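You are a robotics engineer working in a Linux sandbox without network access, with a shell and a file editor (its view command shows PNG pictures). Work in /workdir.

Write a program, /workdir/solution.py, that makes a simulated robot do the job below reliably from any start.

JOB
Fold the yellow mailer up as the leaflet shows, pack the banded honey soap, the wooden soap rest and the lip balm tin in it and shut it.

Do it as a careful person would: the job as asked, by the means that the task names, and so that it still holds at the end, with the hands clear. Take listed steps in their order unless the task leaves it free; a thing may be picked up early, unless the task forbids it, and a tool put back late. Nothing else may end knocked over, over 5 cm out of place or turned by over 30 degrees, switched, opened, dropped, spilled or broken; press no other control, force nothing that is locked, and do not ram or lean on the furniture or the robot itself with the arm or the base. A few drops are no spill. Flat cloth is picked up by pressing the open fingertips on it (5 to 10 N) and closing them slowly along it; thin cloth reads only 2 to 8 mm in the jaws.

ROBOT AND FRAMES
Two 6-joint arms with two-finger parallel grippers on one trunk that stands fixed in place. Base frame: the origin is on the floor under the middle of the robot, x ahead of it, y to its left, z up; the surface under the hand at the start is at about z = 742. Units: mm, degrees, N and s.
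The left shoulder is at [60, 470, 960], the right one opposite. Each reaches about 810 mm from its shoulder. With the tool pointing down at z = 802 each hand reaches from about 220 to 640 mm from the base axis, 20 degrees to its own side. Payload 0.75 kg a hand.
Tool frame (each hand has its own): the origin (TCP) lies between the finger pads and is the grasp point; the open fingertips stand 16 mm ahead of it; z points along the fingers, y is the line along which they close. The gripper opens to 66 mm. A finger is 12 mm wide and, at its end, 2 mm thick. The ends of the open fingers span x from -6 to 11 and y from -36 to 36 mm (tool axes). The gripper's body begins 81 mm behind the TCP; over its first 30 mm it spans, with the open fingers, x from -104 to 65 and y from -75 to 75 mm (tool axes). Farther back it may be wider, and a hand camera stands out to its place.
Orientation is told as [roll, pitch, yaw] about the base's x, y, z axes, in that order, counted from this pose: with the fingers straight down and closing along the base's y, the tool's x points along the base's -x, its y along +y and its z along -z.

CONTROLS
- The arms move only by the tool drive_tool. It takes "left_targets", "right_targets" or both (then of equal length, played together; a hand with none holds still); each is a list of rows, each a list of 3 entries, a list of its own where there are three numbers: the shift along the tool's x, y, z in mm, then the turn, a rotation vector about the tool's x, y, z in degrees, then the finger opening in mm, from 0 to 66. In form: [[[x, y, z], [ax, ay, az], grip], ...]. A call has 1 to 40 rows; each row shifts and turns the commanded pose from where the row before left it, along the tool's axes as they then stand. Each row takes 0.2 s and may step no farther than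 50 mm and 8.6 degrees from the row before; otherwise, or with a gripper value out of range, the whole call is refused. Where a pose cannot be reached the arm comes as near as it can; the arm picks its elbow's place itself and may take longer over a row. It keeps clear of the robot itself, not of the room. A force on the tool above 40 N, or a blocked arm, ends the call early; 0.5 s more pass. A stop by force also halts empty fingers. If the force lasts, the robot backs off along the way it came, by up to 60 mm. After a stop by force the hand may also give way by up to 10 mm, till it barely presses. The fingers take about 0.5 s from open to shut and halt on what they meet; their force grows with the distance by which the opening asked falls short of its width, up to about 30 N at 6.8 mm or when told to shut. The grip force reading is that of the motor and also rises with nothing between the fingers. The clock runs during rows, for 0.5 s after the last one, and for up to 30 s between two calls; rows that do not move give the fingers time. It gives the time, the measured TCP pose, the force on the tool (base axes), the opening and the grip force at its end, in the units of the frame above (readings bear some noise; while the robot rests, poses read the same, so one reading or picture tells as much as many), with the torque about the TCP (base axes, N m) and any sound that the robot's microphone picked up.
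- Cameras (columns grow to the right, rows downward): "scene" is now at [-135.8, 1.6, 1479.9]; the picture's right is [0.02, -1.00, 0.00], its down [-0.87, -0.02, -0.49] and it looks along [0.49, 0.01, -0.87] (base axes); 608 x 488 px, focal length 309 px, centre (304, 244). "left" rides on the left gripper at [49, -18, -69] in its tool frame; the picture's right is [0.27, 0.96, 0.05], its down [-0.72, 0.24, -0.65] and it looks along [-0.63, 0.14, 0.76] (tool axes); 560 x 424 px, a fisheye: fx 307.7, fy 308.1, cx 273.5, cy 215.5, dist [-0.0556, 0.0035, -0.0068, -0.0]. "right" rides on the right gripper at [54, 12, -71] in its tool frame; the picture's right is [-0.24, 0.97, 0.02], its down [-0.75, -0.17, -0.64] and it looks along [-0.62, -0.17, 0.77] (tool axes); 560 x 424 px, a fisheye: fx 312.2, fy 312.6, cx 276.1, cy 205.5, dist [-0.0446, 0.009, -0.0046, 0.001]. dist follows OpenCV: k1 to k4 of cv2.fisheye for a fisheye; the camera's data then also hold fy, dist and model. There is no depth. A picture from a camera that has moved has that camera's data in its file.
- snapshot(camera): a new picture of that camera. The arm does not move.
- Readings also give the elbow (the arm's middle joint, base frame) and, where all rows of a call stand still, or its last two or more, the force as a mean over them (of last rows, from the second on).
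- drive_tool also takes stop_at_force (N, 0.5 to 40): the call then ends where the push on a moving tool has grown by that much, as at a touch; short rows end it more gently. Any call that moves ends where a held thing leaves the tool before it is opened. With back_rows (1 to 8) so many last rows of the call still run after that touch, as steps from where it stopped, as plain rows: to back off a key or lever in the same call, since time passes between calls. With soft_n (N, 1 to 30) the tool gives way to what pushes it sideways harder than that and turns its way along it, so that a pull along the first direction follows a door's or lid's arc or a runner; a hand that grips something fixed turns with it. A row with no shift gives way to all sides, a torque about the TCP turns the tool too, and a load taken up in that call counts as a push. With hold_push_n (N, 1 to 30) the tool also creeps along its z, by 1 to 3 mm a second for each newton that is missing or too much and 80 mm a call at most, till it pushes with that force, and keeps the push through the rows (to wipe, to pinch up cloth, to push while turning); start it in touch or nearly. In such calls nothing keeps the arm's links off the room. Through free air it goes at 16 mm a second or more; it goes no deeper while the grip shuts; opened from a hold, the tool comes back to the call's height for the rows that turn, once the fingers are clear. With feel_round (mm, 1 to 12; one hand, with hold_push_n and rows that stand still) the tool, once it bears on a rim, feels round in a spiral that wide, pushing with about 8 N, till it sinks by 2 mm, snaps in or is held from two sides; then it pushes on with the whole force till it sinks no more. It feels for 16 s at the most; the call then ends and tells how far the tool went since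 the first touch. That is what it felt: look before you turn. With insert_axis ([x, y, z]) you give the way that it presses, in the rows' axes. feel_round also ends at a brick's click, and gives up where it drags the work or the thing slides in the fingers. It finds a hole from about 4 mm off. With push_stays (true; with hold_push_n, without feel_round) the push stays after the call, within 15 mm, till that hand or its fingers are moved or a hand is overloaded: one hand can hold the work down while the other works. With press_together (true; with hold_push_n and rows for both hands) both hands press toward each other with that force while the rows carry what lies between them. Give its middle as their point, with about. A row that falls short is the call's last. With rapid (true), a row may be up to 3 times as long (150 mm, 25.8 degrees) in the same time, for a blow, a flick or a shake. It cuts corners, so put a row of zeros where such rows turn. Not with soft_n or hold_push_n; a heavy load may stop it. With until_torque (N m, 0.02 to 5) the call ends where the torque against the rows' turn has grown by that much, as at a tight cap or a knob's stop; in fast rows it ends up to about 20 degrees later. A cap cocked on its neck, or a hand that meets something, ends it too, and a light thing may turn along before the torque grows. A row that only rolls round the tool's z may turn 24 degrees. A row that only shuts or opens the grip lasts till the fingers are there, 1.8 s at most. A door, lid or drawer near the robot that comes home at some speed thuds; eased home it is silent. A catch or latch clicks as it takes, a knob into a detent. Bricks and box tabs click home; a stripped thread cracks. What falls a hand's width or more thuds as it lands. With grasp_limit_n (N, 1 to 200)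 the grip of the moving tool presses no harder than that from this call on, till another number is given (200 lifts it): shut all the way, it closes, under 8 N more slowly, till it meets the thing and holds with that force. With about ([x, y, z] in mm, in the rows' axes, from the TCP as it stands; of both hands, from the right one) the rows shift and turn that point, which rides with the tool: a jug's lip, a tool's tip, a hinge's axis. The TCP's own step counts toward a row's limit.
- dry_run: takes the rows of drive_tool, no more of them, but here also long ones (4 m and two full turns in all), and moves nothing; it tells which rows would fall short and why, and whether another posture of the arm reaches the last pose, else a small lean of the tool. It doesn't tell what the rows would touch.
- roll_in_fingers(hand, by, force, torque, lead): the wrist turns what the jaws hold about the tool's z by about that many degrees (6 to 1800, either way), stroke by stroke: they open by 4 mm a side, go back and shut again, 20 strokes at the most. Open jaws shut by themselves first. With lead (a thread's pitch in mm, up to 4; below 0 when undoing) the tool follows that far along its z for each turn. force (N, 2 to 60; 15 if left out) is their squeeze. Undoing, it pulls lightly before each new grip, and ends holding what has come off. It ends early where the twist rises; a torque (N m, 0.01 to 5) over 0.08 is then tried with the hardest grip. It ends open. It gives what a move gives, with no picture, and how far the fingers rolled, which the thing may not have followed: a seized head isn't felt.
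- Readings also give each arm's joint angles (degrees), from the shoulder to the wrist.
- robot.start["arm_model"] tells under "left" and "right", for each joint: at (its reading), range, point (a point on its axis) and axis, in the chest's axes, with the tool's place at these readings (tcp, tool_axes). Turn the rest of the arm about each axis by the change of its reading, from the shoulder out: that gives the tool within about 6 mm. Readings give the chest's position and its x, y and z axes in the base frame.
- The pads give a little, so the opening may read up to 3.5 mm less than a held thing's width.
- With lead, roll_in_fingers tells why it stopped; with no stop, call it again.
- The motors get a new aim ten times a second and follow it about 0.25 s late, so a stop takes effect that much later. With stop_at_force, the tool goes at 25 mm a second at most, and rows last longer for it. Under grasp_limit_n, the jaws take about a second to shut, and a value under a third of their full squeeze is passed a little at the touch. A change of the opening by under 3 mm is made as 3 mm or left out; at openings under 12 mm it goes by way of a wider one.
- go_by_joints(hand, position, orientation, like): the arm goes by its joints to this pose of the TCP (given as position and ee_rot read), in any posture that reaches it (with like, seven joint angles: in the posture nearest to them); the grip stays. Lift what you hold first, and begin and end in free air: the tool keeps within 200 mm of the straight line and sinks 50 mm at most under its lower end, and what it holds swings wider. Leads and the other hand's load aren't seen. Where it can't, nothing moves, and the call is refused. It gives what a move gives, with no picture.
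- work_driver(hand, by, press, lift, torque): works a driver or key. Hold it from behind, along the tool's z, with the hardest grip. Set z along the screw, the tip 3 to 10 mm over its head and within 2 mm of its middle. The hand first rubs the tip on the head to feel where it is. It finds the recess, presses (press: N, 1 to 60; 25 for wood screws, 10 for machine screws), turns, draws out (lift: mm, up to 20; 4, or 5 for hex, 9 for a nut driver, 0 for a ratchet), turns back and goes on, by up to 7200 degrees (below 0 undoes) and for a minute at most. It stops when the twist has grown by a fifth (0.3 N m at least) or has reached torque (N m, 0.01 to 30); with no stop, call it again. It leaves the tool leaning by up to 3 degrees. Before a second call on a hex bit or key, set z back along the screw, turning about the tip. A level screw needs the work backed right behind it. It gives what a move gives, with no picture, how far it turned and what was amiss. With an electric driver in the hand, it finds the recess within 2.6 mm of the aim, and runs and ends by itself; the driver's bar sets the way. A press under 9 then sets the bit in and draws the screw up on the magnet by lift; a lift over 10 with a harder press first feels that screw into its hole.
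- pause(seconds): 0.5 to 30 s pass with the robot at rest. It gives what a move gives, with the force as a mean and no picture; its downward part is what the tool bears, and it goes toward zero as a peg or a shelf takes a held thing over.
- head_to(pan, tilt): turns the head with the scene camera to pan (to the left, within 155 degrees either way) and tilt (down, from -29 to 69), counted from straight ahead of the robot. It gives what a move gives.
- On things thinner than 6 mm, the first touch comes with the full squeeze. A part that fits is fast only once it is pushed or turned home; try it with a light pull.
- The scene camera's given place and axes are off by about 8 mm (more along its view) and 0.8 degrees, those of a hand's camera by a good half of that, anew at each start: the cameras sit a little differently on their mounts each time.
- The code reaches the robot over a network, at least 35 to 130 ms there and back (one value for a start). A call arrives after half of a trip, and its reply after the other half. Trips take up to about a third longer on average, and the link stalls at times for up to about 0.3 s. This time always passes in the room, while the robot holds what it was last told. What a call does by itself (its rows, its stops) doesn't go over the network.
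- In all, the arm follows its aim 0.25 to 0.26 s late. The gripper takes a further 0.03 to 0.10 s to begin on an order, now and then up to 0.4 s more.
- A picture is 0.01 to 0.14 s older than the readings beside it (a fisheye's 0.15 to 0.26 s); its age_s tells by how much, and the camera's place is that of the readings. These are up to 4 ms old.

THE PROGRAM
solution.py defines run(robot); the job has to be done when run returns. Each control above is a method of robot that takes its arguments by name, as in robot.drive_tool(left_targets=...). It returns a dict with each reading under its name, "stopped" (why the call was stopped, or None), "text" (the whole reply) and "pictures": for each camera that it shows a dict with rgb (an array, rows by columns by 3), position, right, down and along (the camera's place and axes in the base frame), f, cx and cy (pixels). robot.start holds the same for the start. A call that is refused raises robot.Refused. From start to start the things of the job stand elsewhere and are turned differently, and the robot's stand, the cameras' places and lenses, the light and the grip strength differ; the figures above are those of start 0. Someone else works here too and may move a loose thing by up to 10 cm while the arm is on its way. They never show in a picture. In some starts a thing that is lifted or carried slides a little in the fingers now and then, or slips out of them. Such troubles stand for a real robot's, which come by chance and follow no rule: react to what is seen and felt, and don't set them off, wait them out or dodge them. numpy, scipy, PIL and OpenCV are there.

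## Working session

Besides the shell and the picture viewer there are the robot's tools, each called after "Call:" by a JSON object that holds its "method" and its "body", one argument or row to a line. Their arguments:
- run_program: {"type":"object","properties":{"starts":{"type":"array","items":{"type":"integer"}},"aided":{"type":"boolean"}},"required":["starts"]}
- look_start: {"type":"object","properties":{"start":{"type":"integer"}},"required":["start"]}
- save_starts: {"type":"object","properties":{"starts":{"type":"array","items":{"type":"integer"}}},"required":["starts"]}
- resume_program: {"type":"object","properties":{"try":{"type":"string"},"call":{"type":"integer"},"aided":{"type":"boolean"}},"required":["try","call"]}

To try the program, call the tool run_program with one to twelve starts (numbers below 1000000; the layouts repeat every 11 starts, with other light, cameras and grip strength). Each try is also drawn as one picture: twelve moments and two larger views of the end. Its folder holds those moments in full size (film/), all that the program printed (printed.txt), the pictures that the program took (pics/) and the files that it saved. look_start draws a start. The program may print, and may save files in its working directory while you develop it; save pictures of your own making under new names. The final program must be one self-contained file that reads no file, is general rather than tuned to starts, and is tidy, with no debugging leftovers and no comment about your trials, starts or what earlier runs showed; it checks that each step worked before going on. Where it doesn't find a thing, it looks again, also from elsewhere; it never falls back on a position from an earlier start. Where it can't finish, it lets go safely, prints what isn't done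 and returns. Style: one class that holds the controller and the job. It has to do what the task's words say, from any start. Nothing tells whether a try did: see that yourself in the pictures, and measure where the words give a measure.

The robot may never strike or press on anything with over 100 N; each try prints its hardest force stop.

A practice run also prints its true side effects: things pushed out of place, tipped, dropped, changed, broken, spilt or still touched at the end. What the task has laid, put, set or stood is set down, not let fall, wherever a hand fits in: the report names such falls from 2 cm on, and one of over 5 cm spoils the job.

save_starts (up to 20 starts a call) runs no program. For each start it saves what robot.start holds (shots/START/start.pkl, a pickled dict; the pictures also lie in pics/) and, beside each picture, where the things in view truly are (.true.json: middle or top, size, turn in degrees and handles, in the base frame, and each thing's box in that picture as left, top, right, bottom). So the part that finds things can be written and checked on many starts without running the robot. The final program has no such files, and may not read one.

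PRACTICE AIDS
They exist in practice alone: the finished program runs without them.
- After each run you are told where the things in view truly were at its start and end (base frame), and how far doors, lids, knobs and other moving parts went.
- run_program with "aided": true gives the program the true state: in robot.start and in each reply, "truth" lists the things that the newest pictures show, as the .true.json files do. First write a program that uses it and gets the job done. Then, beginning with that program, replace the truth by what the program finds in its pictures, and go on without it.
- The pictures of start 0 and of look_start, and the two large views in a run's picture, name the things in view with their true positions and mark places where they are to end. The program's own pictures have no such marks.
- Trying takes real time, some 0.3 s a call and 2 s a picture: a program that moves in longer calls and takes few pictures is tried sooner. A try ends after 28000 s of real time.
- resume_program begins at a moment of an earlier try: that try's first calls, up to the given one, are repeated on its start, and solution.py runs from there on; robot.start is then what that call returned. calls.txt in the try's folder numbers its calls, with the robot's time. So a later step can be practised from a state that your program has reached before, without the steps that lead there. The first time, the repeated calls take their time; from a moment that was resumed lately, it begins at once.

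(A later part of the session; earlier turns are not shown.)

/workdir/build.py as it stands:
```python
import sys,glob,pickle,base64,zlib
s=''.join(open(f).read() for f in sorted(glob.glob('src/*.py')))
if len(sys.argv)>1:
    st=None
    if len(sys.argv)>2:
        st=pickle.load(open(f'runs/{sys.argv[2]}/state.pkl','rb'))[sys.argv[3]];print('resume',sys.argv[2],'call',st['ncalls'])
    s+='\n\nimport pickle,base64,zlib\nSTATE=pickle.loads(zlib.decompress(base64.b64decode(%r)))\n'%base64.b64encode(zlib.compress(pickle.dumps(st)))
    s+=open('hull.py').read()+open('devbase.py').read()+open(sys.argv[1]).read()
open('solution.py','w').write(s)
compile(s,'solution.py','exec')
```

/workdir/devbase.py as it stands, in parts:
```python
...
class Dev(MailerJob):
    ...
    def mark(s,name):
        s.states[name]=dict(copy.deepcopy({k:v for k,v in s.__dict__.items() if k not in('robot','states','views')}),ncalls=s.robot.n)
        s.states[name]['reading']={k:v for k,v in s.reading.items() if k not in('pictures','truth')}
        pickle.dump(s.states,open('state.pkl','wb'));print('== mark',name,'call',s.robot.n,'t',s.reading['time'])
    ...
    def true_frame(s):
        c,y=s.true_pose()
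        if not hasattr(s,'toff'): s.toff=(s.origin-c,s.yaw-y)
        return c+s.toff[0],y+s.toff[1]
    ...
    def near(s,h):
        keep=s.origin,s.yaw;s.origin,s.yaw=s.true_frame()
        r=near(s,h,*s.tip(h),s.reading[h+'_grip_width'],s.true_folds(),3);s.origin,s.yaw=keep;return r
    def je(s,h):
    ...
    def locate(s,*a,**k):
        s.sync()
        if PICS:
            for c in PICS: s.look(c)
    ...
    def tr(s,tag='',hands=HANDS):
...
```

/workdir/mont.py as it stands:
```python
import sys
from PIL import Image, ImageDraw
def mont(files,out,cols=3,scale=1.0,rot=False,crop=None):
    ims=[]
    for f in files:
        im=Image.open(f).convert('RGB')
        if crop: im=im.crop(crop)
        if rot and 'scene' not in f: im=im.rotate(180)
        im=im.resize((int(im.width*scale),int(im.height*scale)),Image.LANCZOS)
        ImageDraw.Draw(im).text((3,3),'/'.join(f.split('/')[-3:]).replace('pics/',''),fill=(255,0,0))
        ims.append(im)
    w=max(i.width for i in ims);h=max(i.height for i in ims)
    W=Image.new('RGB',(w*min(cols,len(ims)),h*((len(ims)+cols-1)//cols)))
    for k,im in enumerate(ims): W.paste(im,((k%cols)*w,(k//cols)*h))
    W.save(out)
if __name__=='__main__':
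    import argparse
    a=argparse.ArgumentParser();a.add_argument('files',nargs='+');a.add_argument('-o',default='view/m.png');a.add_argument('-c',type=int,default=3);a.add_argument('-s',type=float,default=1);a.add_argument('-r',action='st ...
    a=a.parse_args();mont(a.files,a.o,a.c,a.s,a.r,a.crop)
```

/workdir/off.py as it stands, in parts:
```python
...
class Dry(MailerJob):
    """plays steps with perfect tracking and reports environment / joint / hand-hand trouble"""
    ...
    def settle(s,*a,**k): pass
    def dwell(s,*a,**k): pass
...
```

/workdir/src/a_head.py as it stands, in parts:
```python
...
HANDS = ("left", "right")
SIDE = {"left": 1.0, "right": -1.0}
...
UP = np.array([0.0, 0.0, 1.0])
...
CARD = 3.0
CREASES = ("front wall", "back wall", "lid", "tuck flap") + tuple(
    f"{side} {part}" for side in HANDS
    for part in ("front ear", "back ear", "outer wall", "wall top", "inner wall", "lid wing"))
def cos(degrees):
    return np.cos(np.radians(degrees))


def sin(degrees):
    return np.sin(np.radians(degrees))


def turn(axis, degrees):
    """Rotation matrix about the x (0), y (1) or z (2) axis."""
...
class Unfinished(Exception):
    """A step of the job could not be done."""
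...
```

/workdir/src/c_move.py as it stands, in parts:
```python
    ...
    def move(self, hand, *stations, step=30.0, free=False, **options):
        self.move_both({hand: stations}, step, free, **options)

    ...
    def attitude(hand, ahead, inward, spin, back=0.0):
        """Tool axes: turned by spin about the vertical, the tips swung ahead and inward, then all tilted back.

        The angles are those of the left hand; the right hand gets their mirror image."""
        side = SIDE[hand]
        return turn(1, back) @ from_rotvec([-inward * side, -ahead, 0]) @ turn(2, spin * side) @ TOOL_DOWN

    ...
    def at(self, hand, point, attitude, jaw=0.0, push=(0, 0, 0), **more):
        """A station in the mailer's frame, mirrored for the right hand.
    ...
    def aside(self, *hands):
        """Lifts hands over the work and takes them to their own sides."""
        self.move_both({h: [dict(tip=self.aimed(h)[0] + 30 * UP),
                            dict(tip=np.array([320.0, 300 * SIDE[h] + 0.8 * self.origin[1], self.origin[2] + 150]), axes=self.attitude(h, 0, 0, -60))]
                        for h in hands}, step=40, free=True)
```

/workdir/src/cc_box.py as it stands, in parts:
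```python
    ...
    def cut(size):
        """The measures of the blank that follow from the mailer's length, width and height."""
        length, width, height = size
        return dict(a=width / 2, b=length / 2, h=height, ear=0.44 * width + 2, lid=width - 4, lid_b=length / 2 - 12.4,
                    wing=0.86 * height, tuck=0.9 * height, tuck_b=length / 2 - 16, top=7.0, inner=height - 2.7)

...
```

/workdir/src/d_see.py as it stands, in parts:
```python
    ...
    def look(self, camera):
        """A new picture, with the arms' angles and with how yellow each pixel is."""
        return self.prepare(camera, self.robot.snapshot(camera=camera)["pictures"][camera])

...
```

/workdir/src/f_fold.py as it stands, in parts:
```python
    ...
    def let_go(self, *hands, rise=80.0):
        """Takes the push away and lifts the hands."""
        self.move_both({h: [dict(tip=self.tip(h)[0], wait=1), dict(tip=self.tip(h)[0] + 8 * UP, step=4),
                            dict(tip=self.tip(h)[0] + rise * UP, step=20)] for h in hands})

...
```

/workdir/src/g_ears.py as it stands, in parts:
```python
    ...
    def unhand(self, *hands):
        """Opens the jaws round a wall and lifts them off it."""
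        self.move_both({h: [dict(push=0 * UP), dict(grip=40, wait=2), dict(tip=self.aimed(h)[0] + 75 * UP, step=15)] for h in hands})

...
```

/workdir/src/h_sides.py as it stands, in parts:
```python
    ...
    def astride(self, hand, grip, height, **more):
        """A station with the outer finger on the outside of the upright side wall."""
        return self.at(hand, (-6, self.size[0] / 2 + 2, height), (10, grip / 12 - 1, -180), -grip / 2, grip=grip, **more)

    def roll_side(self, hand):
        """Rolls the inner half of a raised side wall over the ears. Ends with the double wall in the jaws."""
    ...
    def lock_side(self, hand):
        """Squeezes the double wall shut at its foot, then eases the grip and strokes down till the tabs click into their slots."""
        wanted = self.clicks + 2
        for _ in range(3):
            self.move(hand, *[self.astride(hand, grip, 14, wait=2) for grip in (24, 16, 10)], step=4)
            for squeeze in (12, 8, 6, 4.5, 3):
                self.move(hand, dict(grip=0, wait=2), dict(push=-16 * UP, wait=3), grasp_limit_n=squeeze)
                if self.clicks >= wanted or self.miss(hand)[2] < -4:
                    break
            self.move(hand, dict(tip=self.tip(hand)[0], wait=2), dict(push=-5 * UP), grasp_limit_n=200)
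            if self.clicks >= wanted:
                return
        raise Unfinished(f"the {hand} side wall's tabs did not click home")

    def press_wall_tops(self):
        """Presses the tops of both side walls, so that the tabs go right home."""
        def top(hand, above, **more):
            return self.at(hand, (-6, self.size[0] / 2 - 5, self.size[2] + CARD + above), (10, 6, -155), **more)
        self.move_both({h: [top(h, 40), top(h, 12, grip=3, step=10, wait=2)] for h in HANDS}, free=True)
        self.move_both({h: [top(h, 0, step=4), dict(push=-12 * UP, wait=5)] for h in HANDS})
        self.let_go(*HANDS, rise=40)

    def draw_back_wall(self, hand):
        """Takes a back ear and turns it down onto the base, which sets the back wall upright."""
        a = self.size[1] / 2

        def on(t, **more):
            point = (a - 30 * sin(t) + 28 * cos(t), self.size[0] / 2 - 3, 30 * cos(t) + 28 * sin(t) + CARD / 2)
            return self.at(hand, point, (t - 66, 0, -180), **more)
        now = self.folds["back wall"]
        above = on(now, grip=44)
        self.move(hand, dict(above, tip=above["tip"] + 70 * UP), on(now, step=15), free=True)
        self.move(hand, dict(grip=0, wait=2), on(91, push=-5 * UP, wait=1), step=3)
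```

```bash
cd /workdir && ./p
```

```text
## /workdir/runs/050_start0
135 roll_side: L[-3 110 77] m[3 2 -1] F[-4 4 3] g66:0 <fp0/liw -0> box[4 -6 0] y0 t0 bw=91 fw=92 lbe=90 lfe=91 liw=22 low=90 lwt=42 rbe=91 row=43 rwt=5
136 roll_side: L[-1 98 53] m[5 0 3] F[2 1 4] g66:0 <fp-0/liw -0> box[4 -6 0] y0 t0 liw=42 lwt=69
137 roll_side: L[-6 86 14] m[0 -4 1] F[0 -2 2] g36:1 <fp0/liw 0,fm-0/low -0> box[0 -3 0] y0 t0 liw=53 lwt=99
 !! 138 drive_tool ['stopped in row 11 (left hand): the held thing left the tool; the commanded pose is now the measured one']
139 lock_side: L[-6 101 15] m[0 -2 1] F[3 -3 -1] g10:2 <fp0/liw -0,fm0/lfe 2,fm0/low -0> lfe=90 liw=110 lwt=69
140 lock_side: L[-8 102 15] m[-2 0 1] F[4 -3 12] g9:14 <fp0/liw -1,fm0/lfe 2,fm0/low -0> liw=107 lwt=73 rbe=89
141 lock_side: L[-8 102 15] m[-2 0 1] F[5 -5 10] g9:13 <fp-0/liw -1,fm0/lfe 2,fm-0/low -0> liw=106 lwt=75
142 lock_side: L[-8 102 15] m[-2 0 1] F[5 -4 10] g9:13 <fp-0/liw -1,fm0/lfe 2,fm-0/low -0> 
143 lock_side: L[-8 102 15] m[-2 0 1] F[4 -4 9] g9:13 <fp0/liw -1,fm-0/lfe 2,fm-0/low -0> 
144 lock_side: L[-8 102 15] m[-2 0 1] F[5 -3 9] g9:13 <fp0/liw -1,fm-0/lfe 2,fm-0/low -0> 
145 lock_side: L[-9 102 14] m[-1 0 0] F[2 -2 1] g9:14 <fp-0/liw -1,fm0/lfe 2,fm0/low -0> box[-2 0 0] y0 t0 
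146 lock_side: L[-9 101 12] m[-3 -2 -2] F[2 -3 -3] g10:1 <fp0/liw 0,fm0/lfe 2,fm0/low -1> liw=102 lwt=78
147 lock_side: L[-9 101 12] m[-3 -1 -2] F[4 -4 11] g8:16 <fp0/liw -1,fm0/lfe 2,fm-0/low -0> box[-2 -1 0] y0 t0 
148 lock_side: L[-9 101 12] m[-3 -1 -2] F[3 -3 12] g9:16 <fp-0/liw -1,fm-0/lfe 2,fm-0/low -0> box[-2 -1 0] y0 t0 
149 lock_side: L[-9 101 12] m[-3 -1 -2] F[4 -4 12] g9:16 <fp-0/liw -1,fm0/lfe 2,fm0/low -0> box[-2 -1 0] y0 t0 
150 lock_side: L[-9 101 12] m[-3 -1 -2] F[3 -4 10] g9:16 <fp-0/liw -1,fm-0/lfe 2,fm-0/low -0> box[-2 -1 0] y0 t0 
151 lock_side: L[-9 101 12] m[-3 -1 -2] F[4 -4 11] g8:16 <fp-0/liw -1,fm0/lfe 2,fm0/low -0> box[-2 -1 0] y0 t0 
152 lock_side: L[-9 101 12] m[0 -1 0] F[3 -2 3] g8:16 <fp0/liw -0,fm0/lfe 1,fm-0/low -1,fm48/lwt 3> 
 !! 153 drive_tool ['heard: click, click']
153 lock_side: L[-9 100 12] m[-3 -2 -2] F[3 -3 -2] g10:0 <fp-0/liw -0,fm0/lfe 3,fm0/low 0> box[-1 -2 0] y0 t0 liw=100 lwt=80
154 lock_side: L[-9 101 12] m[-3 -1 -2] F[5 -5 10] g9:16 <fp0/liw -1,fm0/lfe 2,fm0/low -0> 
155 lock_side: L[-9 101 12] m[0 0 0] F[3 -3 2] g9:16 <fp0/liw -0,fm-0/lfe 2,fm0/low -1> 
== mark left call 155 t 480.5
156 unhand: R[27 -99 98] m[-1 0 -6] F[0 0 -2] g40:0 <> 
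158 roll_side: R[-3 -108 74] m[3 0 -4] F[-2 -4 2] g66:0 <fm0/riw 0> box[2 4 0] y1 t0 riw=19 row=90 rwt=52
159 roll_side: R[-2 -95 49] m[4 3 -2] F[1 0 3] g66:0 <fm0/riw -0> box[2 4 0] y1 t0 rwt=94
160 roll_side: R[-5 -88 10] m[1 2 -4] F[0 0 2] g36:0 <fp0/row 1,fm-0/riw -0> box[1 2 0] y0 t0 riw=55 rwt=99
 !! 161 drive_tool ['stopped in row 10 (right hand): the held thing left the tool; the commanded pose is now the measured one']
 !! 162 drive_tool ['heard: click, click']
162 lock_side: R[-8 -102 11] m[-2 1 -3] F[2 5 -3] g10:1 <fp-0/row 1,fm0/rfe 1,fm-0/riw -0> box[-2 1 0] y0 t0 riw=100 rwt=80
163 lock_side: R[-10 -103 10] m[-4 0 -4] F[3 6 11] g9:13 <fp-0/row -0,fm-0/rfe 0,fm0/riw -1> box[-3 0 0] y0 t0 
164 lock_side: R[-10 -103 10] m[0 0 0] F[0 -1 10] g9:13 <fp0/row -1,fm0/rfe 0,fm0/riw -0> box[-3 0 0] y0 t0 
165 unhand: L[-9 100 88] m[-1 -2 1] F[1 0 -2] g40:0 <> R[-15 -100 82] m[-5 3 -3] F[0 0 -1] g40:0 <> box[-3 0 0] y0 t0 
== mark right call 165 t 504.1
167 wall_tops: L[-6 100 66] m[0 0 1] F[-1 1 20] g2:0 <fp-0/lwt 0,fp-0/liw 0,fm-0/low 1,fm0/lwt -0,fm-0/liw 0> R[-7 -98 65] m[-1 2 0] F[0 1 19] g3:0 <fp0/row 1,fp-0/rwt -0,fp-0/riw -0,fm-0/rwt 1,fm-0/riw 1> liw=98 riw=86 rwt=94
170 end: L[-111 283 153] m[-1 -2 3] F[1 0 0] g3:0 <> R[-34 -306 150] m[-2 3 0] F[2 3 -2] g3:0 <> 
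== mark sides call 170 t 515.5
. 
```

```bash
cd /workdir && python3 - <<'E'
s=open('src/h_sides.py').read()
i=s.index("        wanted = self.clicks");j=s.index("    def draw_back_wall")
s=s[:i]+'''        wanted = self.clicks + 2
        self.move(hand, *[self.astride(hand, grip, 14, wait=2) for grip in (24, 16, 10)], step=4)
        for _ in range(6):
            self.move(hand, self.astride(hand, 10, 20, step=4), dict(grip=6.5, wait=4), dict(push=-15 * UP, wait=5),
                      dict(grip=9.7, wait=6))
            if self.clicks >= wanted:
                return self.move(hand, self.astride(hand, 10, 16, step=4), dict(grip=5, wait=2), dict(push=-5 * UP))
        raise Unfinished(f"the {hand} side wall's tabs did not click home")

    def press_wall_top(self, hand):
        """Presses the inner edge of a side wall's top, so that the tabs go right home."""
        def top(above, **more):
            return self.at(hand, (-12, self.size[0] / 2 - 7, self.size[2] + CARD + above), (14, -5, -100), **more)
        self.move(hand, top(40), top(12, grip=0, step=10, wait=2), free=True)
        self.move(hand, top(0, step=4), dict(push=-10 * UP, wait=5))
        self.let_go(hand, rise=40)

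'''+s[j:]
open('src/h_sides.py','w').write(s)
E
cat > e5.py <<'E'

def experiment(J):
    h,o='left','right'
    J.locate()
    J.roll_side(h);J.lock_side(h);J.mark('left')
    J.unhand(o);J.locate();J.roll_side(o);J.lock_side(o)
    J.unhand(*HANDS);J.aside(o);J.locate();J.mark('right')
    for h in HANDS: J.press_wall_top(h);J.aside(h)
    J.look('scene');J.locate();J.tr('end');J.mark('sides')
E
python3 build.py e5.py 048_start0 drawn
```

```text
resume 048_start0 call 132
```

Call:
{"method": "resume_program", "body": {
  "try": "048_start0",
  "call": 132,
  "aided": true
}}

```text
start 0: the program ran to its end; ended at 517 s after 31 calls; force stops 0; side effects: none; picture: runs/051_start0/film.png
truly, at the start (base frame, mm): yellow mailer middle [333.0, -40.0, 744.0], turned -99.0 degrees; banded honey soap middle [450.0, 317.0, 753.0], turned 56.0 degrees; yellow mailer inside top [337.0, -41.0, 745.0], turned -99.0 degrees; wooden soap rest middle [491.0, -316.0, 751.0], turned 89.0 degrees; lip balm tin middle [370.0, -297.0, 752.0], turned -73.0 degrees; yellow mailer left outer wall middle [355.0, 95.0, 744.0], turned to -0.0 degrees (shut 90.0, open 0.0); yellow mailer left wall top middle [360.0, 128.0, 744.0], turned to 0.0 degrees (shut 90.0, open 0.0); yellow mailer left front ear middle [268.0, 99.0, 744.0], turned to -0.0 degrees (shut 90.0, open 0.0); yellow mailer left inner wall middle [365.0, 161.0, 744.0], turned to 0.0 degrees (shut 90.0, open 0.0); yellow mailer left back ear middle [438.0, 72.0, 744.0], turned to 0.0 degrees (shut 90.0, open 0.0); yellow mailer front wall middle [246.0, -26.0, 744.0], turned to 0.0 degrees (shut 90.0, open 0.0); yellow mailer back wall middle [419.0, -55.0, 744.0], turned to -0.0 degrees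 (shut 90.0, open 0.0); yellow mailer right inner wall middle [300.0, -242.0, 744.0], turned to 0.0 degrees (shut 90.0, open 0.0); yellow mailer right wall top middle [305.0, -209.0, 744.0], turned to 0.0 degrees (shut 90.0, open 0.0); yellow mailer right outer wall middle [311.0, -175.0, 744.0], turned to 0.0 degrees (shut 90.0, open 0.0); yellow mailer left lid wing middle [523.0, 47.0, 744.0], turned to 0.0 degrees (shut 90.0, open 0.0)
truly, at the end (base frame, mm): yellow mailer middle [388.0, 13.0, 744.0], turned -98.0 degrees; banded honey soap middle [450.0, 317.0, 753.0], turned 56.0 degrees; yellow mailer inside top [392.0, 12.0, 745.0], turned -98.0 degrees; wooden soap rest middle [491.0, -316.0, 751.0], turned 89.0 degrees; lip balm tin middle [370.0, -297.0, 752.0], turned -73.0 degrees; yellow mailer right lid wing middle [427.0, -111.0, 861.0], turned to 0.1 degrees (shut 90.0, open 0.0); yellow mailer right wall top middle [373.0, -89.0, 805.0], turned to 93.0 degrees (shut 90.0, open 0.0); yellow mailer left wall top middle [402.0, 115.0, 805.0], turned to 87.1 degrees (shut 90.0, open 0.0); yellow mailer left front ear middle [371.0, 119.0, 773.0], turned to 89.5 degrees (shut 90.0, open 0.0); yellow mailer left lid wing middle [460.0, 121.0, 861.0], turned to -0.1 degrees (shut 90.0, open 0.0); yellow mailer right outer wall middle [373.0, -92.0, 775.0], turned to 89.6 degrees (shut 90.0, open 0.0); yellow mailer right front ear middle [342.0, -84.0, 773.0], turned to 89.5 degrees (shut 90.0, open 0.0); yellow mailer right inner wall middle [374.0, -85.0, 775.0], turned to 86.3 degrees (shut 90.0, open 0.0); yellow mailer left outer wall middle [403.0, 118.0, 775.0], turned to 89.6 degrees (shut 90.0, open 0.0); yellow mailer right back ear middle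 [405.0, -93.0, 773.0], turned to 89.5 degrees (shut 90.0, open 0.0); yellow mailer left inner wall middle [402.0, 111.0, 775.0], turned to 92.2 degrees (shut 90.0, open 0.0)
truly, parts that move: yellow mailer left outer wall turns from 90 (shut) to 0 (open) degrees: -0 at the start, -0 to 90.4 on the way, 89.6 at the end; yellow mailer left wall top turns from 90 (shut) to 0 (open) degrees: 0 at the start, 0 to 98.6 on the way, 87.1 at the end; yellow mailer left front ear turns from 90 (shut) to 0 (open) degrees: -0 at the start, -0 to 91.3 on the way, 89.5 at the end; yellow mailer left inner wall turns from 90 (shut) to 0 (open) degrees: 0 at the start, 0 to 102.5 on the way, 92.2 at the end; yellow mailer left back ear turns from 90 (shut) to 0 (open) degrees: 0 at the start, 0 to 90.5 on the way, 89.5 at the end; yellow mailer front wall turns from 90 (shut) to 0 (open) degrees: 0 at the start, 0 to 92.4 on the way, 90.7 at the end; yellow mailer back wall turns from 90 (shut) to 0 (open) degrees: -0 at the start, -0 to 91.2 on the way, 90.6 at the end; yellow mailer right inner wall turns from 90 (shut) to 0 (open) degrees: 0 at the start, 0 to 109.9 on the way, 86.3 at the end
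```

```bash
cd /workdir && ./p | grep -v roll_side
```

```text
## /workdir/runs/051_start0
 !! 138 drive_tool ['stopped in row 11 (left hand): the held thing left the tool; the commanded pose is now the measured one']
139 lock_side: L[-6 101 15] m[0 -2 1] F[3 -2 0] g10:0 <fp-0/liw 0,fm0/lfe 2,fm-0/low -1> lfe=90 liw=101 lwt=79
 !! 140 drive_tool ['heard: click, click']
140 lock_side: L[-15 104 13] m[-9 2 -7] F[0 0 1] g10:1 <fp0/liw -0,fm-0/lfe 3,fm-0/low 0> box[-6 2 0] y1 t0 liw=99 lwt=81 rbe=90
141 lock_side: L[-11 102 12] m[-5 0 -4] F[-2 2 8] g8:21 <fp0/liw 0,fm0/lfe 1,fm-0/low -1,fm48/lwt 3> box[-3 1 0] y0 t0 
== mark left call 141 t 454.7
142 unhand: R[26 -99 98] m[-2 0 -6] F[0 1 -2] g40:0 <> box[-3 1 0] y0 t0 
 !! 147 drive_tool ['stopped in row 11 (right hand): the held thing left the tool; the commanded pose is now the measured one']
148 lock_side: R[-7 -103 12] m[-1 0 -2] F[1 3 -2] g8:22 <fp0/rfe 2,fp-0/rbe 3,fp-0/row -0,fm0/rfe 3,fm0/riw -1> box[-2 0 0] y-1 t0 rfe=90 riw=110 rwt=70
149 lock_side: R[-14 -107 12] m[-8 -5 -8] F[-1 -1 1] g10:1 <fp0/row 0,fm0/riw -0> box[-6 -5 0] y-2 t0 riw=103 rwt=77
150 lock_side: R[-14 -105 14] m[-8 -3 -6] F[0 1 2] g10:1 <fp-0/row 0,fm-0/riw -1> box[-4 -3 0] y-1 t0 riw=100 rwt=80
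 !! 151 drive_tool ['heard: click, click']
151 lock_side: R[-14 -106 12] m[-8 -3 -8] F[-1 0 2] g10:1 <fp-0/rfe 3,fp0/row -0,fm0/riw -0> box[-5 -4 0] y-1 t0 
152 lock_side: R[-11 -103 11] m[-5 0 -5] F[-3 -5 10] g8:21 <fp-0/rfe 3,fp0/row -0,fm0/rfe 3,fm57/rwt 3,fm0/riw -1> box[-2 0 0] y-1 t0 fw=91
153 unhand: L[-3 97 99] m[0 -5 8] F[1 0 -2] g40:0 <> R[-10 -99 87] m[-4 4 -4] F[0 1 -1] g40:0 <> box[-2 0 0] y-1 t0 riw=98
== mark right call 154 t 496.6
155 _wall_top: L[-11 94 83] m[1 -5 7] F[0 0 1] g0:23 <> 
156 _wall_top: L[-13 96 64] m[-1 -2 0] F[1 -2 13] g0:23 <fp0/low 3,fp-0/lwt 0,fp-0/liw 0,fm0/low 2,fm0/lwt -0,fm0/liw -0> liw=92 lwt=87
160 _wall_top: R[-15 -97 63] m[-3 1 -1] F[-1 2 16] g0:21 <fp-0/row 1,fp-0/rwt -0,fp-0/riw 0,fm-0/row 1,fm-0/rwt -0,fm-0/riw 0> riw=86 rwt=94
163 end: L[-115 283 153] m[-1 -2 3] F[2 -1 -2] g0:24 <> R[-25 -307 152] m[0 2 2] F[2 2 -1] g0:21 <> 
== mark sides call 163 t 517.4
. 
```

```bash
cd /workdir
cat > src/i_pack.py <<'E'

    # ------------------------------------------------------------------ packing

    def pick(self, hand, thing):
        """Takes a thing from the table, across its width. Tells whether it is in the jaws."""
        spin = -150.0 if thing["round"] else (thing["yaw"] * SIDE[hand] + 185) % 180 - 185
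        axes = self.attitude(hand, 0, 0, spin)
        point = np.r_[thing["place"], self.origin[2] + 5]
        self.move(hand, dict(tip=point + 90 * UP, axes=axes, grip=66), dict(tip=point + 30 * UP, step=15), free=True)
        self.settle(hand, 1.2)
        self.move(hand, dict(tip=point, step=6), dict(grip=0, wait=4))
        self.move(hand, dict(tip=point + 25 * UP, step=8))
        return abs(self.reading[hand + "_grip_width"] - thing["size"][1]) < 9

    def put_in(self, hand, thing, level):
        """Lets a thing down along the back wall, on this hand's side of the mailer, till it lies at this level."""
        c = self.cut(self.size)
        length, width = thing["size"][0], self.reading[hand + "_grip_width"] + 1
        u, v = min(c["a"] - length / 2 - 1, 4), min(c["b"] - width / 2 - 32, 40)

        def over(u, v, z, lean=13, **more):
            return self.at(hand, (u, v, z), (lean, 0, -180), **more)
        self.move(hand, over(-55, 270, 36), over(-30, c["b"] + 75, 40), over(-25, c["b"] + 50, c["h"] + 28), over(u - 14, v, c["h"] + 28), step=20)
        self.move(hand, over(u, v, c["h"] + 20), over(u, v, level + 22, 11), step=6)
        self.move(hand, over(u, v, level + 5, 9, push=-3 * UP, wait=2), step=3)
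        self.move(hand, dict(push=0 * UP), dict(grip=min(width + 6, 66), wait=3), over(u - 8, v, level + 40, step=5), over(-25, v, c["h"] + 25, step=12),
                  over(-50, v + 90, c["h"] + 45))
E
cat >> devbase.py <<'E'
def true_thing(J,n):
    t=J.robot.T[n];return dict(place=(np.array(t['centre'])+J.toff[0])[:2],yaw=t['yaw']+J.toff[1],size=t['size'],round='tin' in n)
def thing_tr(J):
    o,y=J.true_frame()
    for n in ('banded honey soap','wooden soap rest','lip balm tin'):
        t=J.robot.T.get(n)
        if t: print('  ',n[-4:],((np.array(t['centre'])+J.toff[0]-o)@turn(2,y)).round(),t['yaw']-round(y),t.get('tilt'),end='')
    print()
E
cat > e6.py <<'E'

def experiment(J):
    J.look('scene');J.locate()
    for h,n,level in (('left','banded honey soap',3),('right','wooden soap rest',3),('right','lip balm tin',20)):
        t=true_thing(J,n);print(J.pick(h,t));J.put_in(h,t,level);J.aside(h);J.look('scene');J.locate();thing_tr(J)
    J.mark('packed')
E
cat > t.py <<'E'
from off import *
F={k:90 for k in CREASES if 'wall' in k or 'ear' in k}
for c in [(380,0,(212,114,61)),(380,50,(186,113,54)),(380,50,(210,99,58))]:
    D=Dry(*c,folds=F,show=True)
    for h,t in (('left',dict(place=(450,317),yaw=56,size=(78,55,22),round=0)),('right',dict(place=(558,-280),yaw=13,size=(88,58,17),round=0))):
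        D.reading[h+'_grip_width']=t['size'][1];D.show=False;D.pick(h,t);D.grip[h]=t['size'][1];D.show=h=='right';D.put_in(h,t,3);D.show=False;D.aside(h)
E
python3 t.py | sed 's/array//g; s/  */ /g'
```

```text
## 380 0 (212, 114, 61)
put_in 8 42 {} (([-10., -40., 89.]), ([ 59., 38., 77., -13., 59., -115.]), '')
put_in 9 13 {} (([ 4., -40., 25.]), ([ 57., 46., 75., -11., 53., -117.]), '')
put_in 10 8 {} (([ 4., -40., 8.]), ([ 56., 48., 74., -9., 53., -118.]), 'cam90/lid 3')
put_in 11 21 {} (([ -50., -130., 106.]), ([ 57., 20., 105., -15., 49., -114.]), '')
## 380 50 (186, 113, 54)
put_in 8 43 {} (([-10., -31., 82.]), ([ 62., 49., 58., -12., 68., -114.]), '')
put_in 9 12 {} (([ 4., -31., 25.]), ([ 60., 56., 54., -11., 64., -116.]), '')
put_in 10 8 {} (([ 4., -31., 8.]), ([ 59., 59., 52., -9., 64., -117.]), 'cam90/lid 3,fp51/rwt 2,fp51/riw 2')
put_in 11 21 {} (([ -50., -121., 99.]), ([ 61., 29., 92., -14., 54., -111.]), '')
## 380 50 (210, 99, 58)
put_in 8 42 {} (([-10., -40., 86.]), ([ 62., 47., 61., -12., 67., -114.]), '')
put_in 9 12 {} (([ 4., -40., 25.]), ([ 60., 54., 58., -11., 62., -116.]), 'cam90/lid -1')
put_in 10 8 {} (([ 4., -40., 8.]), ([ 59., 57., 56., -9., 62., -117.]), 'cam105/lid -1')
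put_in 11 21 {} (([ -50., -130., 103.]), ([ 61., 27., 94., -14., 54., -112.]), '')
```

```bash
cd /workdir && sed -i 's/axes = self.attitude(hand, 0, 0, spin)$/axes = self.attitude(hand, 0, 0, spin) @ turn(1, 10)/; s/def over(u, v, z, lean=13, \*\*more)/def over(u, v, z, **more)/; s/(lean, 0, -180)/(14, 0, -180)/; s/level + 22, 11)/level + 22)/; s/level + 5, 9, push/level + 5, push/; s/- 1, 4), min/- 1, 3), min/' src/i_pack.py && python3 build.py e6.py 051_start0 sides
```

```text
resume 051_start0 call 163
```

Call:
{"method": "resume_program", "body": {
  "try": "051_start0",
  "call": 163,
  "aided": true
}}

```text
start 0: the program ran to its end; ended at 608 s after 33 calls; force stops 0; side effects: none; picture: runs/052_start0/film.png
truly, at the start (base frame, mm): yellow mailer middle [333.0, -40.0, 744.0], turned -99.0 degrees; banded honey soap middle [450.0, 317.0, 753.0], turned 56.0 degrees; yellow mailer inside top [337.0, -41.0, 745.0], turned -99.0 degrees; wooden soap rest middle [491.0, -316.0, 751.0], turned 89.0 degrees; lip balm tin middle [370.0, -297.0, 752.0], turned -73.0 degrees; yellow mailer left outer wall middle [355.0, 95.0, 744.0], turned to -0.0 degrees (shut 90.0, open 0.0); yellow mailer left wall top middle [360.0, 128.0, 744.0], turned to 0.0 degrees (shut 90.0, open 0.0); yellow mailer left front ear middle [268.0, 99.0, 744.0], turned to -0.0 degrees (shut 90.0, open 0.0); yellow mailer left inner wall middle [365.0, 161.0, 744.0], turned to 0.0 degrees (shut 90.0, open 0.0); yellow mailer left back ear middle [438.0, 72.0, 744.0], turned to 0.0 degrees (shut 90.0, open 0.0); yellow mailer front wall middle [246.0, -26.0, 744.0], turned to 0.0 degrees (shut 90.0, open 0.0); yellow mailer back wall middle [419.0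, -55.0, 744.0], turned to -0.0 degrees (shut 90.0, open 0.0); yellow mailer right inner wall middle [300.0, -242.0, 744.0], turned to 0.0 degrees (shut 90.0, open 0.0); yellow mailer right wall top middle [305.0, -209.0, 744.0], turned to 0.0 degrees (shut 90.0, open 0.0); yellow mailer right outer wall middle [311.0, -175.0, 744.0], turned to 0.0 degrees (shut 90.0, open 0.0); yellow mailer left lid wing middle [523.0, 47.0, 744.0], turned to 0.0 degrees (shut 90.0, open 0.0)
truly, at the end (base frame, mm): yellow mailer middle [386.0, 14.0, 744.0], turned -98.0 degrees; banded honey soap middle [395.0, 56.0, 756.0], turned -7.0 degrees; yellow mailer inside top [390.0, 13.0, 745.0], turned -98.0 degrees; wooden soap rest middle [383.0, -29.0, 754.0], turned 170.0 degrees; lip balm tin middle [383.0, -31.0, 771.0], turned -51.0 degrees; yellow mailer right lid wing middle [425.0, -110.0, 861.0], turned to 0.1 degrees (shut 90.0, open 0.0); yellow mailer right wall top middle [371.0, -88.0, 805.0], turned to 93.0 degrees (shut 90.0, open 0.0); yellow mailer left wall top middle [401.0, 115.0, 805.0], turned to 87.1 degrees (shut 90.0, open 0.0); yellow mailer left lid wing middle [458.0, 122.0, 861.0], turned to -0.1 degrees (shut 90.0, open 0.0); yellow mailer left front ear middle [370.0, 120.0, 773.0], turned to 89.5 degrees (shut 90.0, open 0.0); yellow mailer right outer wall middle [371.0, -91.0, 775.0], turned to 89.6 degrees (shut 90.0, open 0.0); yellow mailer right front ear middle [340.0, -83.0, 773.0], turned to 89.5 degrees (shut 90.0, open 0.0); yellow mailer left outer wall middle [402.0, 119.0, 775.0], turned to 89.6 degrees (shut 90.0, open 0.0); yellow mailer right inner wall middle [372.0, -84.0, 775.0], turned to 86.4 degrees (shut 90.0, open 0.0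); yellow mailer right back ear middle [403.0, -93.0, 773.0], turned to 89.5 degrees (shut 90.0, open 0.0); yellow mailer left inner wall middle [400.0, 112.0, 775.0], turned to 92.2 degrees (shut 90.0, open 0.0)
truly, parts that move: yellow mailer left outer wall turns from 90 (shut) to 0 (open) degrees: -0 at the start, -0 to 90.4 on the way, 89.6 at the end; yellow mailer left wall top turns from 90 (shut) to 0 (open) degrees: 0 at the start, 0 to 98.6 on the way, 87.1 at the end; yellow mailer left front ear turns from 90 (shut) to 0 (open) degrees: -0 at the start, -0 to 91.3 on the way, 89.5 at the end; yellow mailer left inner wall turns from 90 (shut) to 0 (open) degrees: 0 at the start, 0 to 102.5 on the way, 92.2 at the end; yellow mailer left back ear turns from 90 (shut) to 0 (open) degrees: 0 at the start, 0 to 90.5 on the way, 89.5 at the end; yellow mailer front wall turns from 90 (shut) to 0 (open) degrees: 0 at the start, 0 to 92.4 on the way, 90.6 at the end; yellow mailer back wall turns from 90 (shut) to 0 (open) degrees: -0 at the start, -0 to 91.2 on the way, 90.6 at the end; yellow mailer right inner wall turns from 90 (shut) to 0 (open) degrees: 0 at the start, 0 to 109.9 on the way, 86.4 at the end
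```

```bash
cd /workdir && ./p; python3 mont.py $(ls runs/052_start0/pics/*scene.png | tail -1) -s 2 --crop 100 100 560 380
```

```text
## /workdir/runs/052_start0
168 pick: L[16 310 4] m[0 1 -1] F[-1 0 11] g55:30 <> lbe=90 lfe=90 liw=92 low=90 lwt=87 rbe=90 rfe=90 riw=86 row=90 rwt=93
169 pick: L[16 309 29] m[-1 -1 -1] F[0 1 -3] g55:30 <> 
True
170 put_in: L[-11 42 87] m[0 2 -2] F[-2 2 -1] g55:30 <> bw=91 fw=91
171 put_in: L[4 43 25] m[1 3 0] F[0 0 0] g55:30 <> 
172 put_in: L[5 44 6] m[2 4 -2] F[0 0 5] g55:30 <fp0/base 1,fm-0/base 2> 
173 put_in: L[-47 131 107] m[3 1 1] F[1 -2 0] g62:0 <> box[-1 3 0] y-1 t0 
 soap [2. 43. 12.] 2.0 0 rest [157. -310. 7.] 98.0 0 tin [35. -312. 8.] -64.0 0
179 pick: R[157 -311 3] m[-1 -1 -2] F[-2 -2 3] g55:30 <> 
180 pick: R[157 -309 29] m[0 1 -1] F[1 1 -1] g55:30 <> 
True
181 put_in: R[-10 -43 91] m[1 -3 1] F[-1 -3 -1] g55:30 <> 
182 put_in: R[5 -40 26] m[2 0 1] F[0 1 1] g55:30 <> 
183 put_in: R[6 -43 7] m[3 -3 -1] F[0 0 3] g55:30 <fp-0/base 3,fp66/rwt 3,fp66/riw 3,fm-0/base 3> 
184 put_in: R[-48 -130 107] m[2 0 1] F[0 3 -2] g62:0 <> box[-1 -2 0] y1 t0 
 soap [3. 43. 12.] 1.0 0 rest [2. -43. 10.] 178.0 0 tin [30. -310. 8.] -65.0 0
189 pick: R[29 -309 4] m[-1 1 -1] F[0 0 3] g49:30 <> 
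190 pick: R[30 -309 32] m[0 1 2] F[0 0 -2] g49:30 <> 
True
191 put_in: R[-11 -41 89] m[0 -1 -1] F[-2 -3 0] g49:29 <> 
192 put_in: R[3 -42 41] m[0 -2 -1] F[-1 1 1] g49:30 <> 
193 put_in: R[3 -45 22] m[0 -5 -3] F[-1 -3 6] g49:30 <> 
194 put_in: R[-52 -129 107] m[-2 1 1] F[1 3 -1] g56:0 <> 
 soap [3. 43. 12.] 1.0 0 rest [3. -43. 10.] 178.0 0 tin [4. -45. 27.] -43.0 0
== mark packed call 196 t 607.6
. 
```

View /workdir/view/m.png

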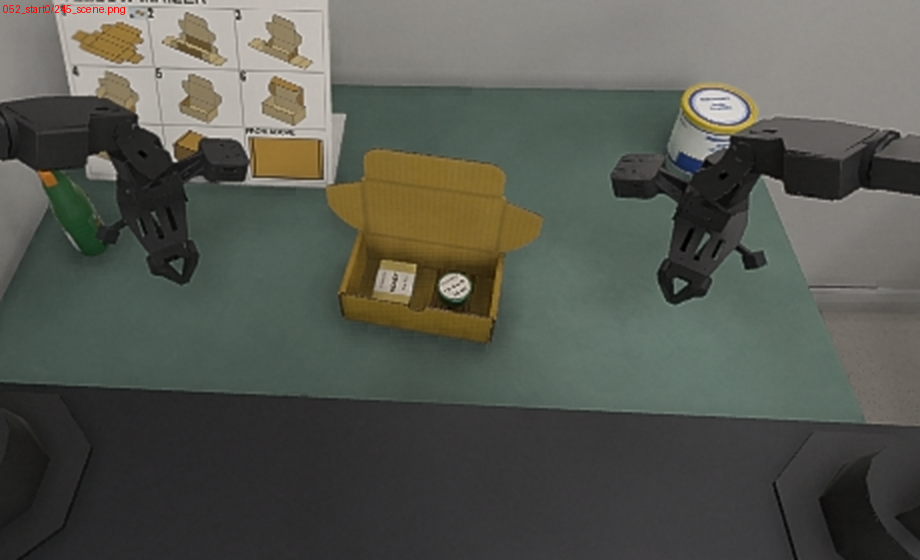

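```bash
cd /workdir && cat > src/j_lid.py <<'E'

    # ------------------------------------------------------------------ lid

    def round_wing(self, radius, angle):
        """A point on a circle about the crease of a wing of the upright lid."""
        c = self.cut(self.size)
        return np.array([c["a"] - radius * sin(angle), c["lid_b"] + radius * cos(angle), c["h"] + 0.56 * c["lid"]])

    def on_lid(self, hand, point, **more):
        return self.at(hand, point, (0, 62, -90), **more)

    def hold_lid(self, hand):
        """Takes the upright lid from the side, over its wing."""
        point = self.round_wing(22, 180)
        self.move(hand, self.on_lid(hand, point + (-20, 130, 40), grip=60), self.on_lid(hand, point + (0, 95, 20)), free=True)
        self.move(hand, self.on_lid(hand, point, step=12), dict(grip=0, wait=3), dict(push=-3 * UP))

    def free_lid(self, hand):
        self.move(hand, dict(push=0 * UP), dict(grip=40, wait=2), self.on_lid(hand, self.round_wing(80, 0) + 15 * UP, step=15))

    def fold_tuck(self, hand):
        """Bends the tuck flap a little past square, and no farther, as its spring is to hold the lid shut."""
        c = self.cut(self.size)
        radius = c["tuck"] - 15

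        def finger(t, off=0.0, force=0.0):
            lift = 4 + off
            point = (c["a"] - radius * sin(t) + lift * cos(t), 15, c["h"] + c["lid"] + radius * cos(t) + lift * sin(t))
            return self.at(hand, point, (-6, 15, -90), grip=0, push=force * np.array([-cos(t), 0, -sin(t)]))
        start = finger(0, 25)
        self.move(hand, dict(start, tip=start["tip"] + (0, 140 * SIDE[hand], 40)), dict(tip=start["tip"] + 40 * UP), dict(start, step=12), free=True)
        self.move(hand, *[finger(t, force=t / 40) for t in (0, 20, 40, 60, 80, 95, 110)], dict(wait=15), step=6)
        self.move(hand, finger(85), finger(55, 10), finger(40, 35), step=10)

    def fold_wing(self, hand):
        """One finger walks a wing round to the inside of the lid. Ends with the two pinched together."""
        def finger(t, off=(0, 0, 0)):
            radius = np.interp(t, (90, 140), (37, 31))
            grip = np.clip(radius * sin(t) + 26, 15, 66)
            return self.on_lid(hand, self.round_wing(radius, t) + off, jaw=-grip / 2, grip=grip)
        self.move(hand, finger(0, (-20, 90, 60)), finger(0, (25, 45, 10)), dict(finger(0, (25, 0, 0)), step=15), free=True)
        self.move(hand, *[finger(t) for t in range(-10, 151, 20)], step=8)
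        self.move(hand, self.on_lid(hand, self.round_wing(28, 175), grip=20), dict(grip=0, wait=3), dict(push=-3 * UP), step=5)
        self.dwell(7)

    def free_wing(self, hand):
        def finger(t, off=(0, 0, 0)):
            grip = np.clip(34 * sin(t) + 26, 15, 66)
            return self.on_lid(hand, self.round_wing(34, t) + off, jaw=-grip / 2, grip=grip)
        self.move(hand, *[finger(t) for t in (160, 130, 100, 70)], finger(70, (0, 60, 25)), step=10)
E
cat > t.py <<'E'
from off import *
F={k:90 for k in CREASES if 'wall' in k or 'ear' in k}
for i,c in enumerate([(380,0,(212,114,61)),(380,50,(186,113,54)),(380,50,(210,99,58))]):
    D=Dry(*c,folds=F,show=i==1)
    D.hold_lid('right');D.fold_tuck('left');D.folds['tuck flap']=66;D.fold_wing('left');D.free_lid('right');D.fold_wing('right');D.free_wing('left');D.free_wing('right');D.aside(*HANDS)
E
python3 t.py | sed 's/array//g; s/  */ /g'
```

```text
## 380 0 (212, 114, 61)
## 380 50 (186, 113, 54)
hold_lid 3 27 {} (([ 57., -154., 135.]), ([ 25., 31., 104., 86., 53., -127.]), '')
hold_lid 4 14 {} (([ 57., -59., 115.]), ([ 36., 40., 91., 89., 46., -122.]), 'fp-0/lid -1,fp21/rlw 0,fm-0/lid -1,fm21/rlw 0')
fold_tuck 10 17 {} (([ 86., 15., 197.]), ([-39., 45., 43., -15., 87., 51.]), '')
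fold_tuck 11 33 {} (([ 24., 15., 155.]), ([-44., 34., 71., -16., 70., 51.]), 'fp69/tf -0')
fold_tuck 12 9 {} (([ 65., 15., 214.]), ([-41., 40., 49., -15., 86., 50.]), '')
fold_wing 6 31 {} (([ 94., 118., 115.]), ([-15., 35., 101., -80., 60., 130.]), '')
fold_wing 7 16 {} (([ 62., 54., 115.]), ([-25., 34., 103., -87., 53., 130.]), '')
fold_wing 8 7 {} (([ 54., 53., 115.]), ([-25., 33., 105., -88., 53., 131.]), 'fp27/lid -1,fp27/llw -1,fm-0/lid 1,fm24/llw 3')
free_lid 1 11 {} (([ 56., -161., 130.]), ([ 24., 31., 105., 86., 54., -129.]), '')
fold_wing 6 10 {} (([ 94., -118., 115.]), ([ 27., 40., 91., 83., 52., -122.]), '')
fold_wing 7 16 {} (([ 62., -54., 115.]), ([ 36., 41., 89., 88., 46., -120.]), '')
fold_wing 8 7 {} (([ 54., -53., 115.]), ([ 37., 40., 91., 89., 45., -121.]), 'fp-0/lid 1,fp24/rlw 3,fm27/lid -1,fm27/rlw -1')
free_wing 4 15 {} (([ 54., 152., 140.]), ([-12., 26., 113., -79., 62., 133.]), '')
free_wing 4 15 {} (([ 54., -152., 140.]), ([ 26., 30., 105., 85., 53., -127.]), '')
aside 2 25 {} (([-60., 290., 150.]), ([-27., -4., 126., -0., 57., 33.]), '') (([ -60., -310., 150.]), ([ 39., 4., 117., -0., 59., -21.]), '')
## 380 50 (210, 99, 58)
```

```bash
cd /workdir && sed -i 's/point + (-20, 130, 40), grip=60), self.on_lid(hand, point + (0, 95, 20))/point + (-70, 100, 50), grip=60), self.on_lid(hand, point + (0, 85, 35))/; s/finger(0, (-20, 90, 60)), finger(0, (25, 45, 10))/finger(0, (0, 30, 85)), finger(0, (25, 35, 30))/' src/j_lid.py && cat > e7.py <<'E'

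def experiment(J):
    J.look('scene');J.locate()
    J.hold_lid('right');J.locate();J.fold_tuck('left');J.look('scene');J.locate();J.mark('tuck')
    J.fold_wing('left');J.free_lid('right');J.locate();J.fold_wing('right');J.free_wing('left');J.free_wing('right');J.aside(*HANDS)
    J.look('scene');J.locate();J.tr('end');J.mark('wings')
E
python3 build.py e7.py 052_start0 packed
```

```text
resume 052_start0 call 196
```

Call:
{"method": "resume_program", "body": {
  "try": "052_start0",
  "call": 196,
  "aided": true
}}

```text
start 0: the program ran to its end; ended at 686 s after 20 calls; force stops 0; side effects: none; picture: runs/053_start0/film.png
truly, at the start (base frame, mm): yellow mailer middle [333.0, -40.0, 744.0], turned -99.0 degrees; banded honey soap middle [450.0, 317.0, 753.0], turned 56.0 degrees; yellow mailer inside top [337.0, -41.0, 745.0], turned -99.0 degrees; wooden soap rest middle [491.0, -316.0, 751.0], turned 89.0 degrees; lip balm tin middle [370.0, -297.0, 752.0], turned -73.0 degrees; yellow mailer left outer wall middle [355.0, 95.0, 744.0], turned to -0.0 degrees (shut 90.0, open 0.0); yellow mailer left wall top middle [360.0, 128.0, 744.0], turned to 0.0 degrees (shut 90.0, open 0.0); yellow mailer left front ear middle [268.0, 99.0, 744.0], turned to -0.0 degrees (shut 90.0, open 0.0); yellow mailer left inner wall middle [365.0, 161.0, 744.0], turned to 0.0 degrees (shut 90.0, open 0.0); yellow mailer left back ear middle [438.0, 72.0, 744.0], turned to 0.0 degrees (shut 90.0, open 0.0); yellow mailer front wall middle [246.0, -26.0, 744.0], turned to 0.0 degrees (shut 90.0, open 0.0); yellow mailer back wall middle [419.0, -55.0, 744.0], turned to -0.0 degrees (shut 90.0, open 0.0); yellow mailer right inner wall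 middle [300.0, -242.0, 744.0], turned to 0.0 degrees (shut 90.0, open 0.0); yellow mailer right wall top middle [305.0, -209.0, 744.0], turned to 0.0 degrees (shut 90.0, open 0.0); yellow mailer right outer wall middle [311.0, -175.0, 744.0], turned to 0.0 degrees (shut 90.0, open 0.0); yellow mailer left lid wing middle [523.0, 47.0, 744.0], turned to 0.0 degrees (shut 90.0, open 0.0)
truly, at the end (base frame, mm): yellow mailer middle [331.0, 14.0, 744.0], turned -97.0 degrees; banded honey soap middle [341.0, 57.0, 756.0], turned -6.0 degrees; yellow mailer inside top [336.0, 13.0, 745.0], turned -97.0 degrees; wooden soap rest middle [329.0, -30.0, 754.0], turned 172.0 degrees; lip balm tin middle [332.0, -31.0, 771.0], turned -50.0 degrees; yellow mailer right lid wing middle [369.0, -109.0, 861.0], turned to 1.4 degrees (shut 90.0, open 0.0); yellow mailer left lid wing middle [389.0, 123.0, 861.0], turned to 24.8 degrees (shut 90.0, open 0.0); yellow mailer left wall top middle [344.0, 116.0, 805.0], turned to 87.1 degrees (shut 90.0, open 0.0); yellow mailer right wall top middle [319.0, -88.0, 805.0], turned to 92.9 degrees (shut 90.0, open 0.0); yellow mailer left outer wall middle [344.0, 119.0, 775.0], turned to 89.6 degrees (shut 90.0, open 0.0); yellow mailer left inner wall middle [343.0, 112.0, 775.0], turned to 92.3 degrees (shut 90.0, open 0.0); yellow mailer right outer wall middle [318.0, -92.0, 775.0], turned to 89.6 degrees (shut 90.0, open 0.0); yellow mailer right inner wall middle [319.0, -84.0, 775.0], turned to 86.5 degrees (shut 90.0, open 0.0); surface cleaner bottle middle [467.0, 537.0, 855.0], turned 35.0 degrees; yellow mailer tuck flap middle [380.0, 8.0, 943.0], turned to 1.3 degrees (shut 90.0, open 0.0); yellow mailer lid middle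 [384.0, 7.0, 861.0], turned to 1.4 degrees (shut 90.0, open 0.0)
truly, parts that move: yellow mailer left outer wall turns from 90 (shut) to 0 (open) degrees: -0 at the start, -0 to 89.6 on the way, 89.6 at the end; yellow mailer left wall top turns from 90 (shut) to 0 (open) degrees: 0 at the start, 0 to 87.1 on the way, 87.1 at the end; yellow mailer left front ear turns from 90 (shut) to 0 (open) degrees: -0 at the start, -0 to -0 on the way, -0 at the end; yellow mailer left inner wall turns from 90 (shut) to 0 (open) degrees: 0 at the start, 0 to 92.3 on the way, 92.3 at the end; yellow mailer left back ear turns from 90 (shut) to 0 (open) degrees: 0 at the start, 0 to 0 on the way, 0 at the end; yellow mailer front wall turns from 90 (shut) to 0 (open) degrees: 0 at the start, 0 to 90.7 on the way, 90.5 at the end; yellow mailer back wall turns from 90 (shut) to 0 (open) degrees: -0 at the start, -0 to 91.3 on the way, 91.2 at the end; yellow mailer right inner wall turns from 90 (shut) to 0 (open) degrees: 0 at the start, 0 to 86.5 on the way, 86.5 at the end
```

```bash
cd /workdir && ./p; python3 mont.py $(ls runs/053_start0/pics/*scene.png | tail -2) -s 1.5 --crop 100 60 560 380
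```

```text
## /workdir/runs/053_start0
199 hold_lid: R[58 -72 120] m[1 -1 -3] F[-1 -2 5] g2:30 <fp-0/lid -1,fp18/rlw 0,fm-0/lid 0,fm18/rlw 2> bw=90 fw=91 liw=92 low=90 lwt=87 riw=86 row=90 rwt=93
201 fold_tuck: L[33 27 161] m[15 12 0] F[4 0 7] g0:21 <fp0/lid 2,fm12/lid -1,fm12/tf -1> box[-5 0 0] y6 t0 lid=9 tf=8
202 fold_tuck: L[66 15 226] m[5 0 -1] F[5 -4 1] g0:21 <> box[-4 2 0] y1 t0 lid=-0 tf=1
== mark tuck call 203 t 634.3
205 fold_wing: L[80 93 122] m[18 27 -1] F[-1 9 4] g42:0 <fm0/lid -0,fm0/llw -0> box[1 -5 0] y1 t0 llw=35
206 fold_wing: L[63 77 121] m[8 12 -1] F[5 2 0] g0:22 <fm21/lid -1,fm24/llw -1> box[-1 -6 0] y3 t0 llw=32
208 free_lid: R[56 -173 136] m[-1 0 -2] F[2 1 -2] g40:0 <> box[-5 -10 0] y4 t0 llw=27 lid=2
210 fold_wing: R[62 -66 122] m[0 1 0] F[-1 -1 0] g42:0 <> box[-24 9 0] y-12 t0 llw=25
211 fold_wing: R[55 -66 119] m[0 -1 -3] F[1 2 -1] g0:23 <> box[-24 9 0] y-12 t0 
213 free_wing: L[52 165 148] m[-2 1 0] F[2 -1 -1] g57:0 <> box[-45 3 0] y-4 t0 
214 free_wing: R[53 -164 148] m[-1 1 0] F[2 1 -2] g59:0 <> box[-45 3 0] y-4 t0 
216 end: L[-50 289 154] m[1 1 4] F[2 -1 0] g57:0 <> R[28 -305 153] m[2 1 3] F[1 1 0] g59:0 <> 
== mark wings call 216 t 686.2
. 
```

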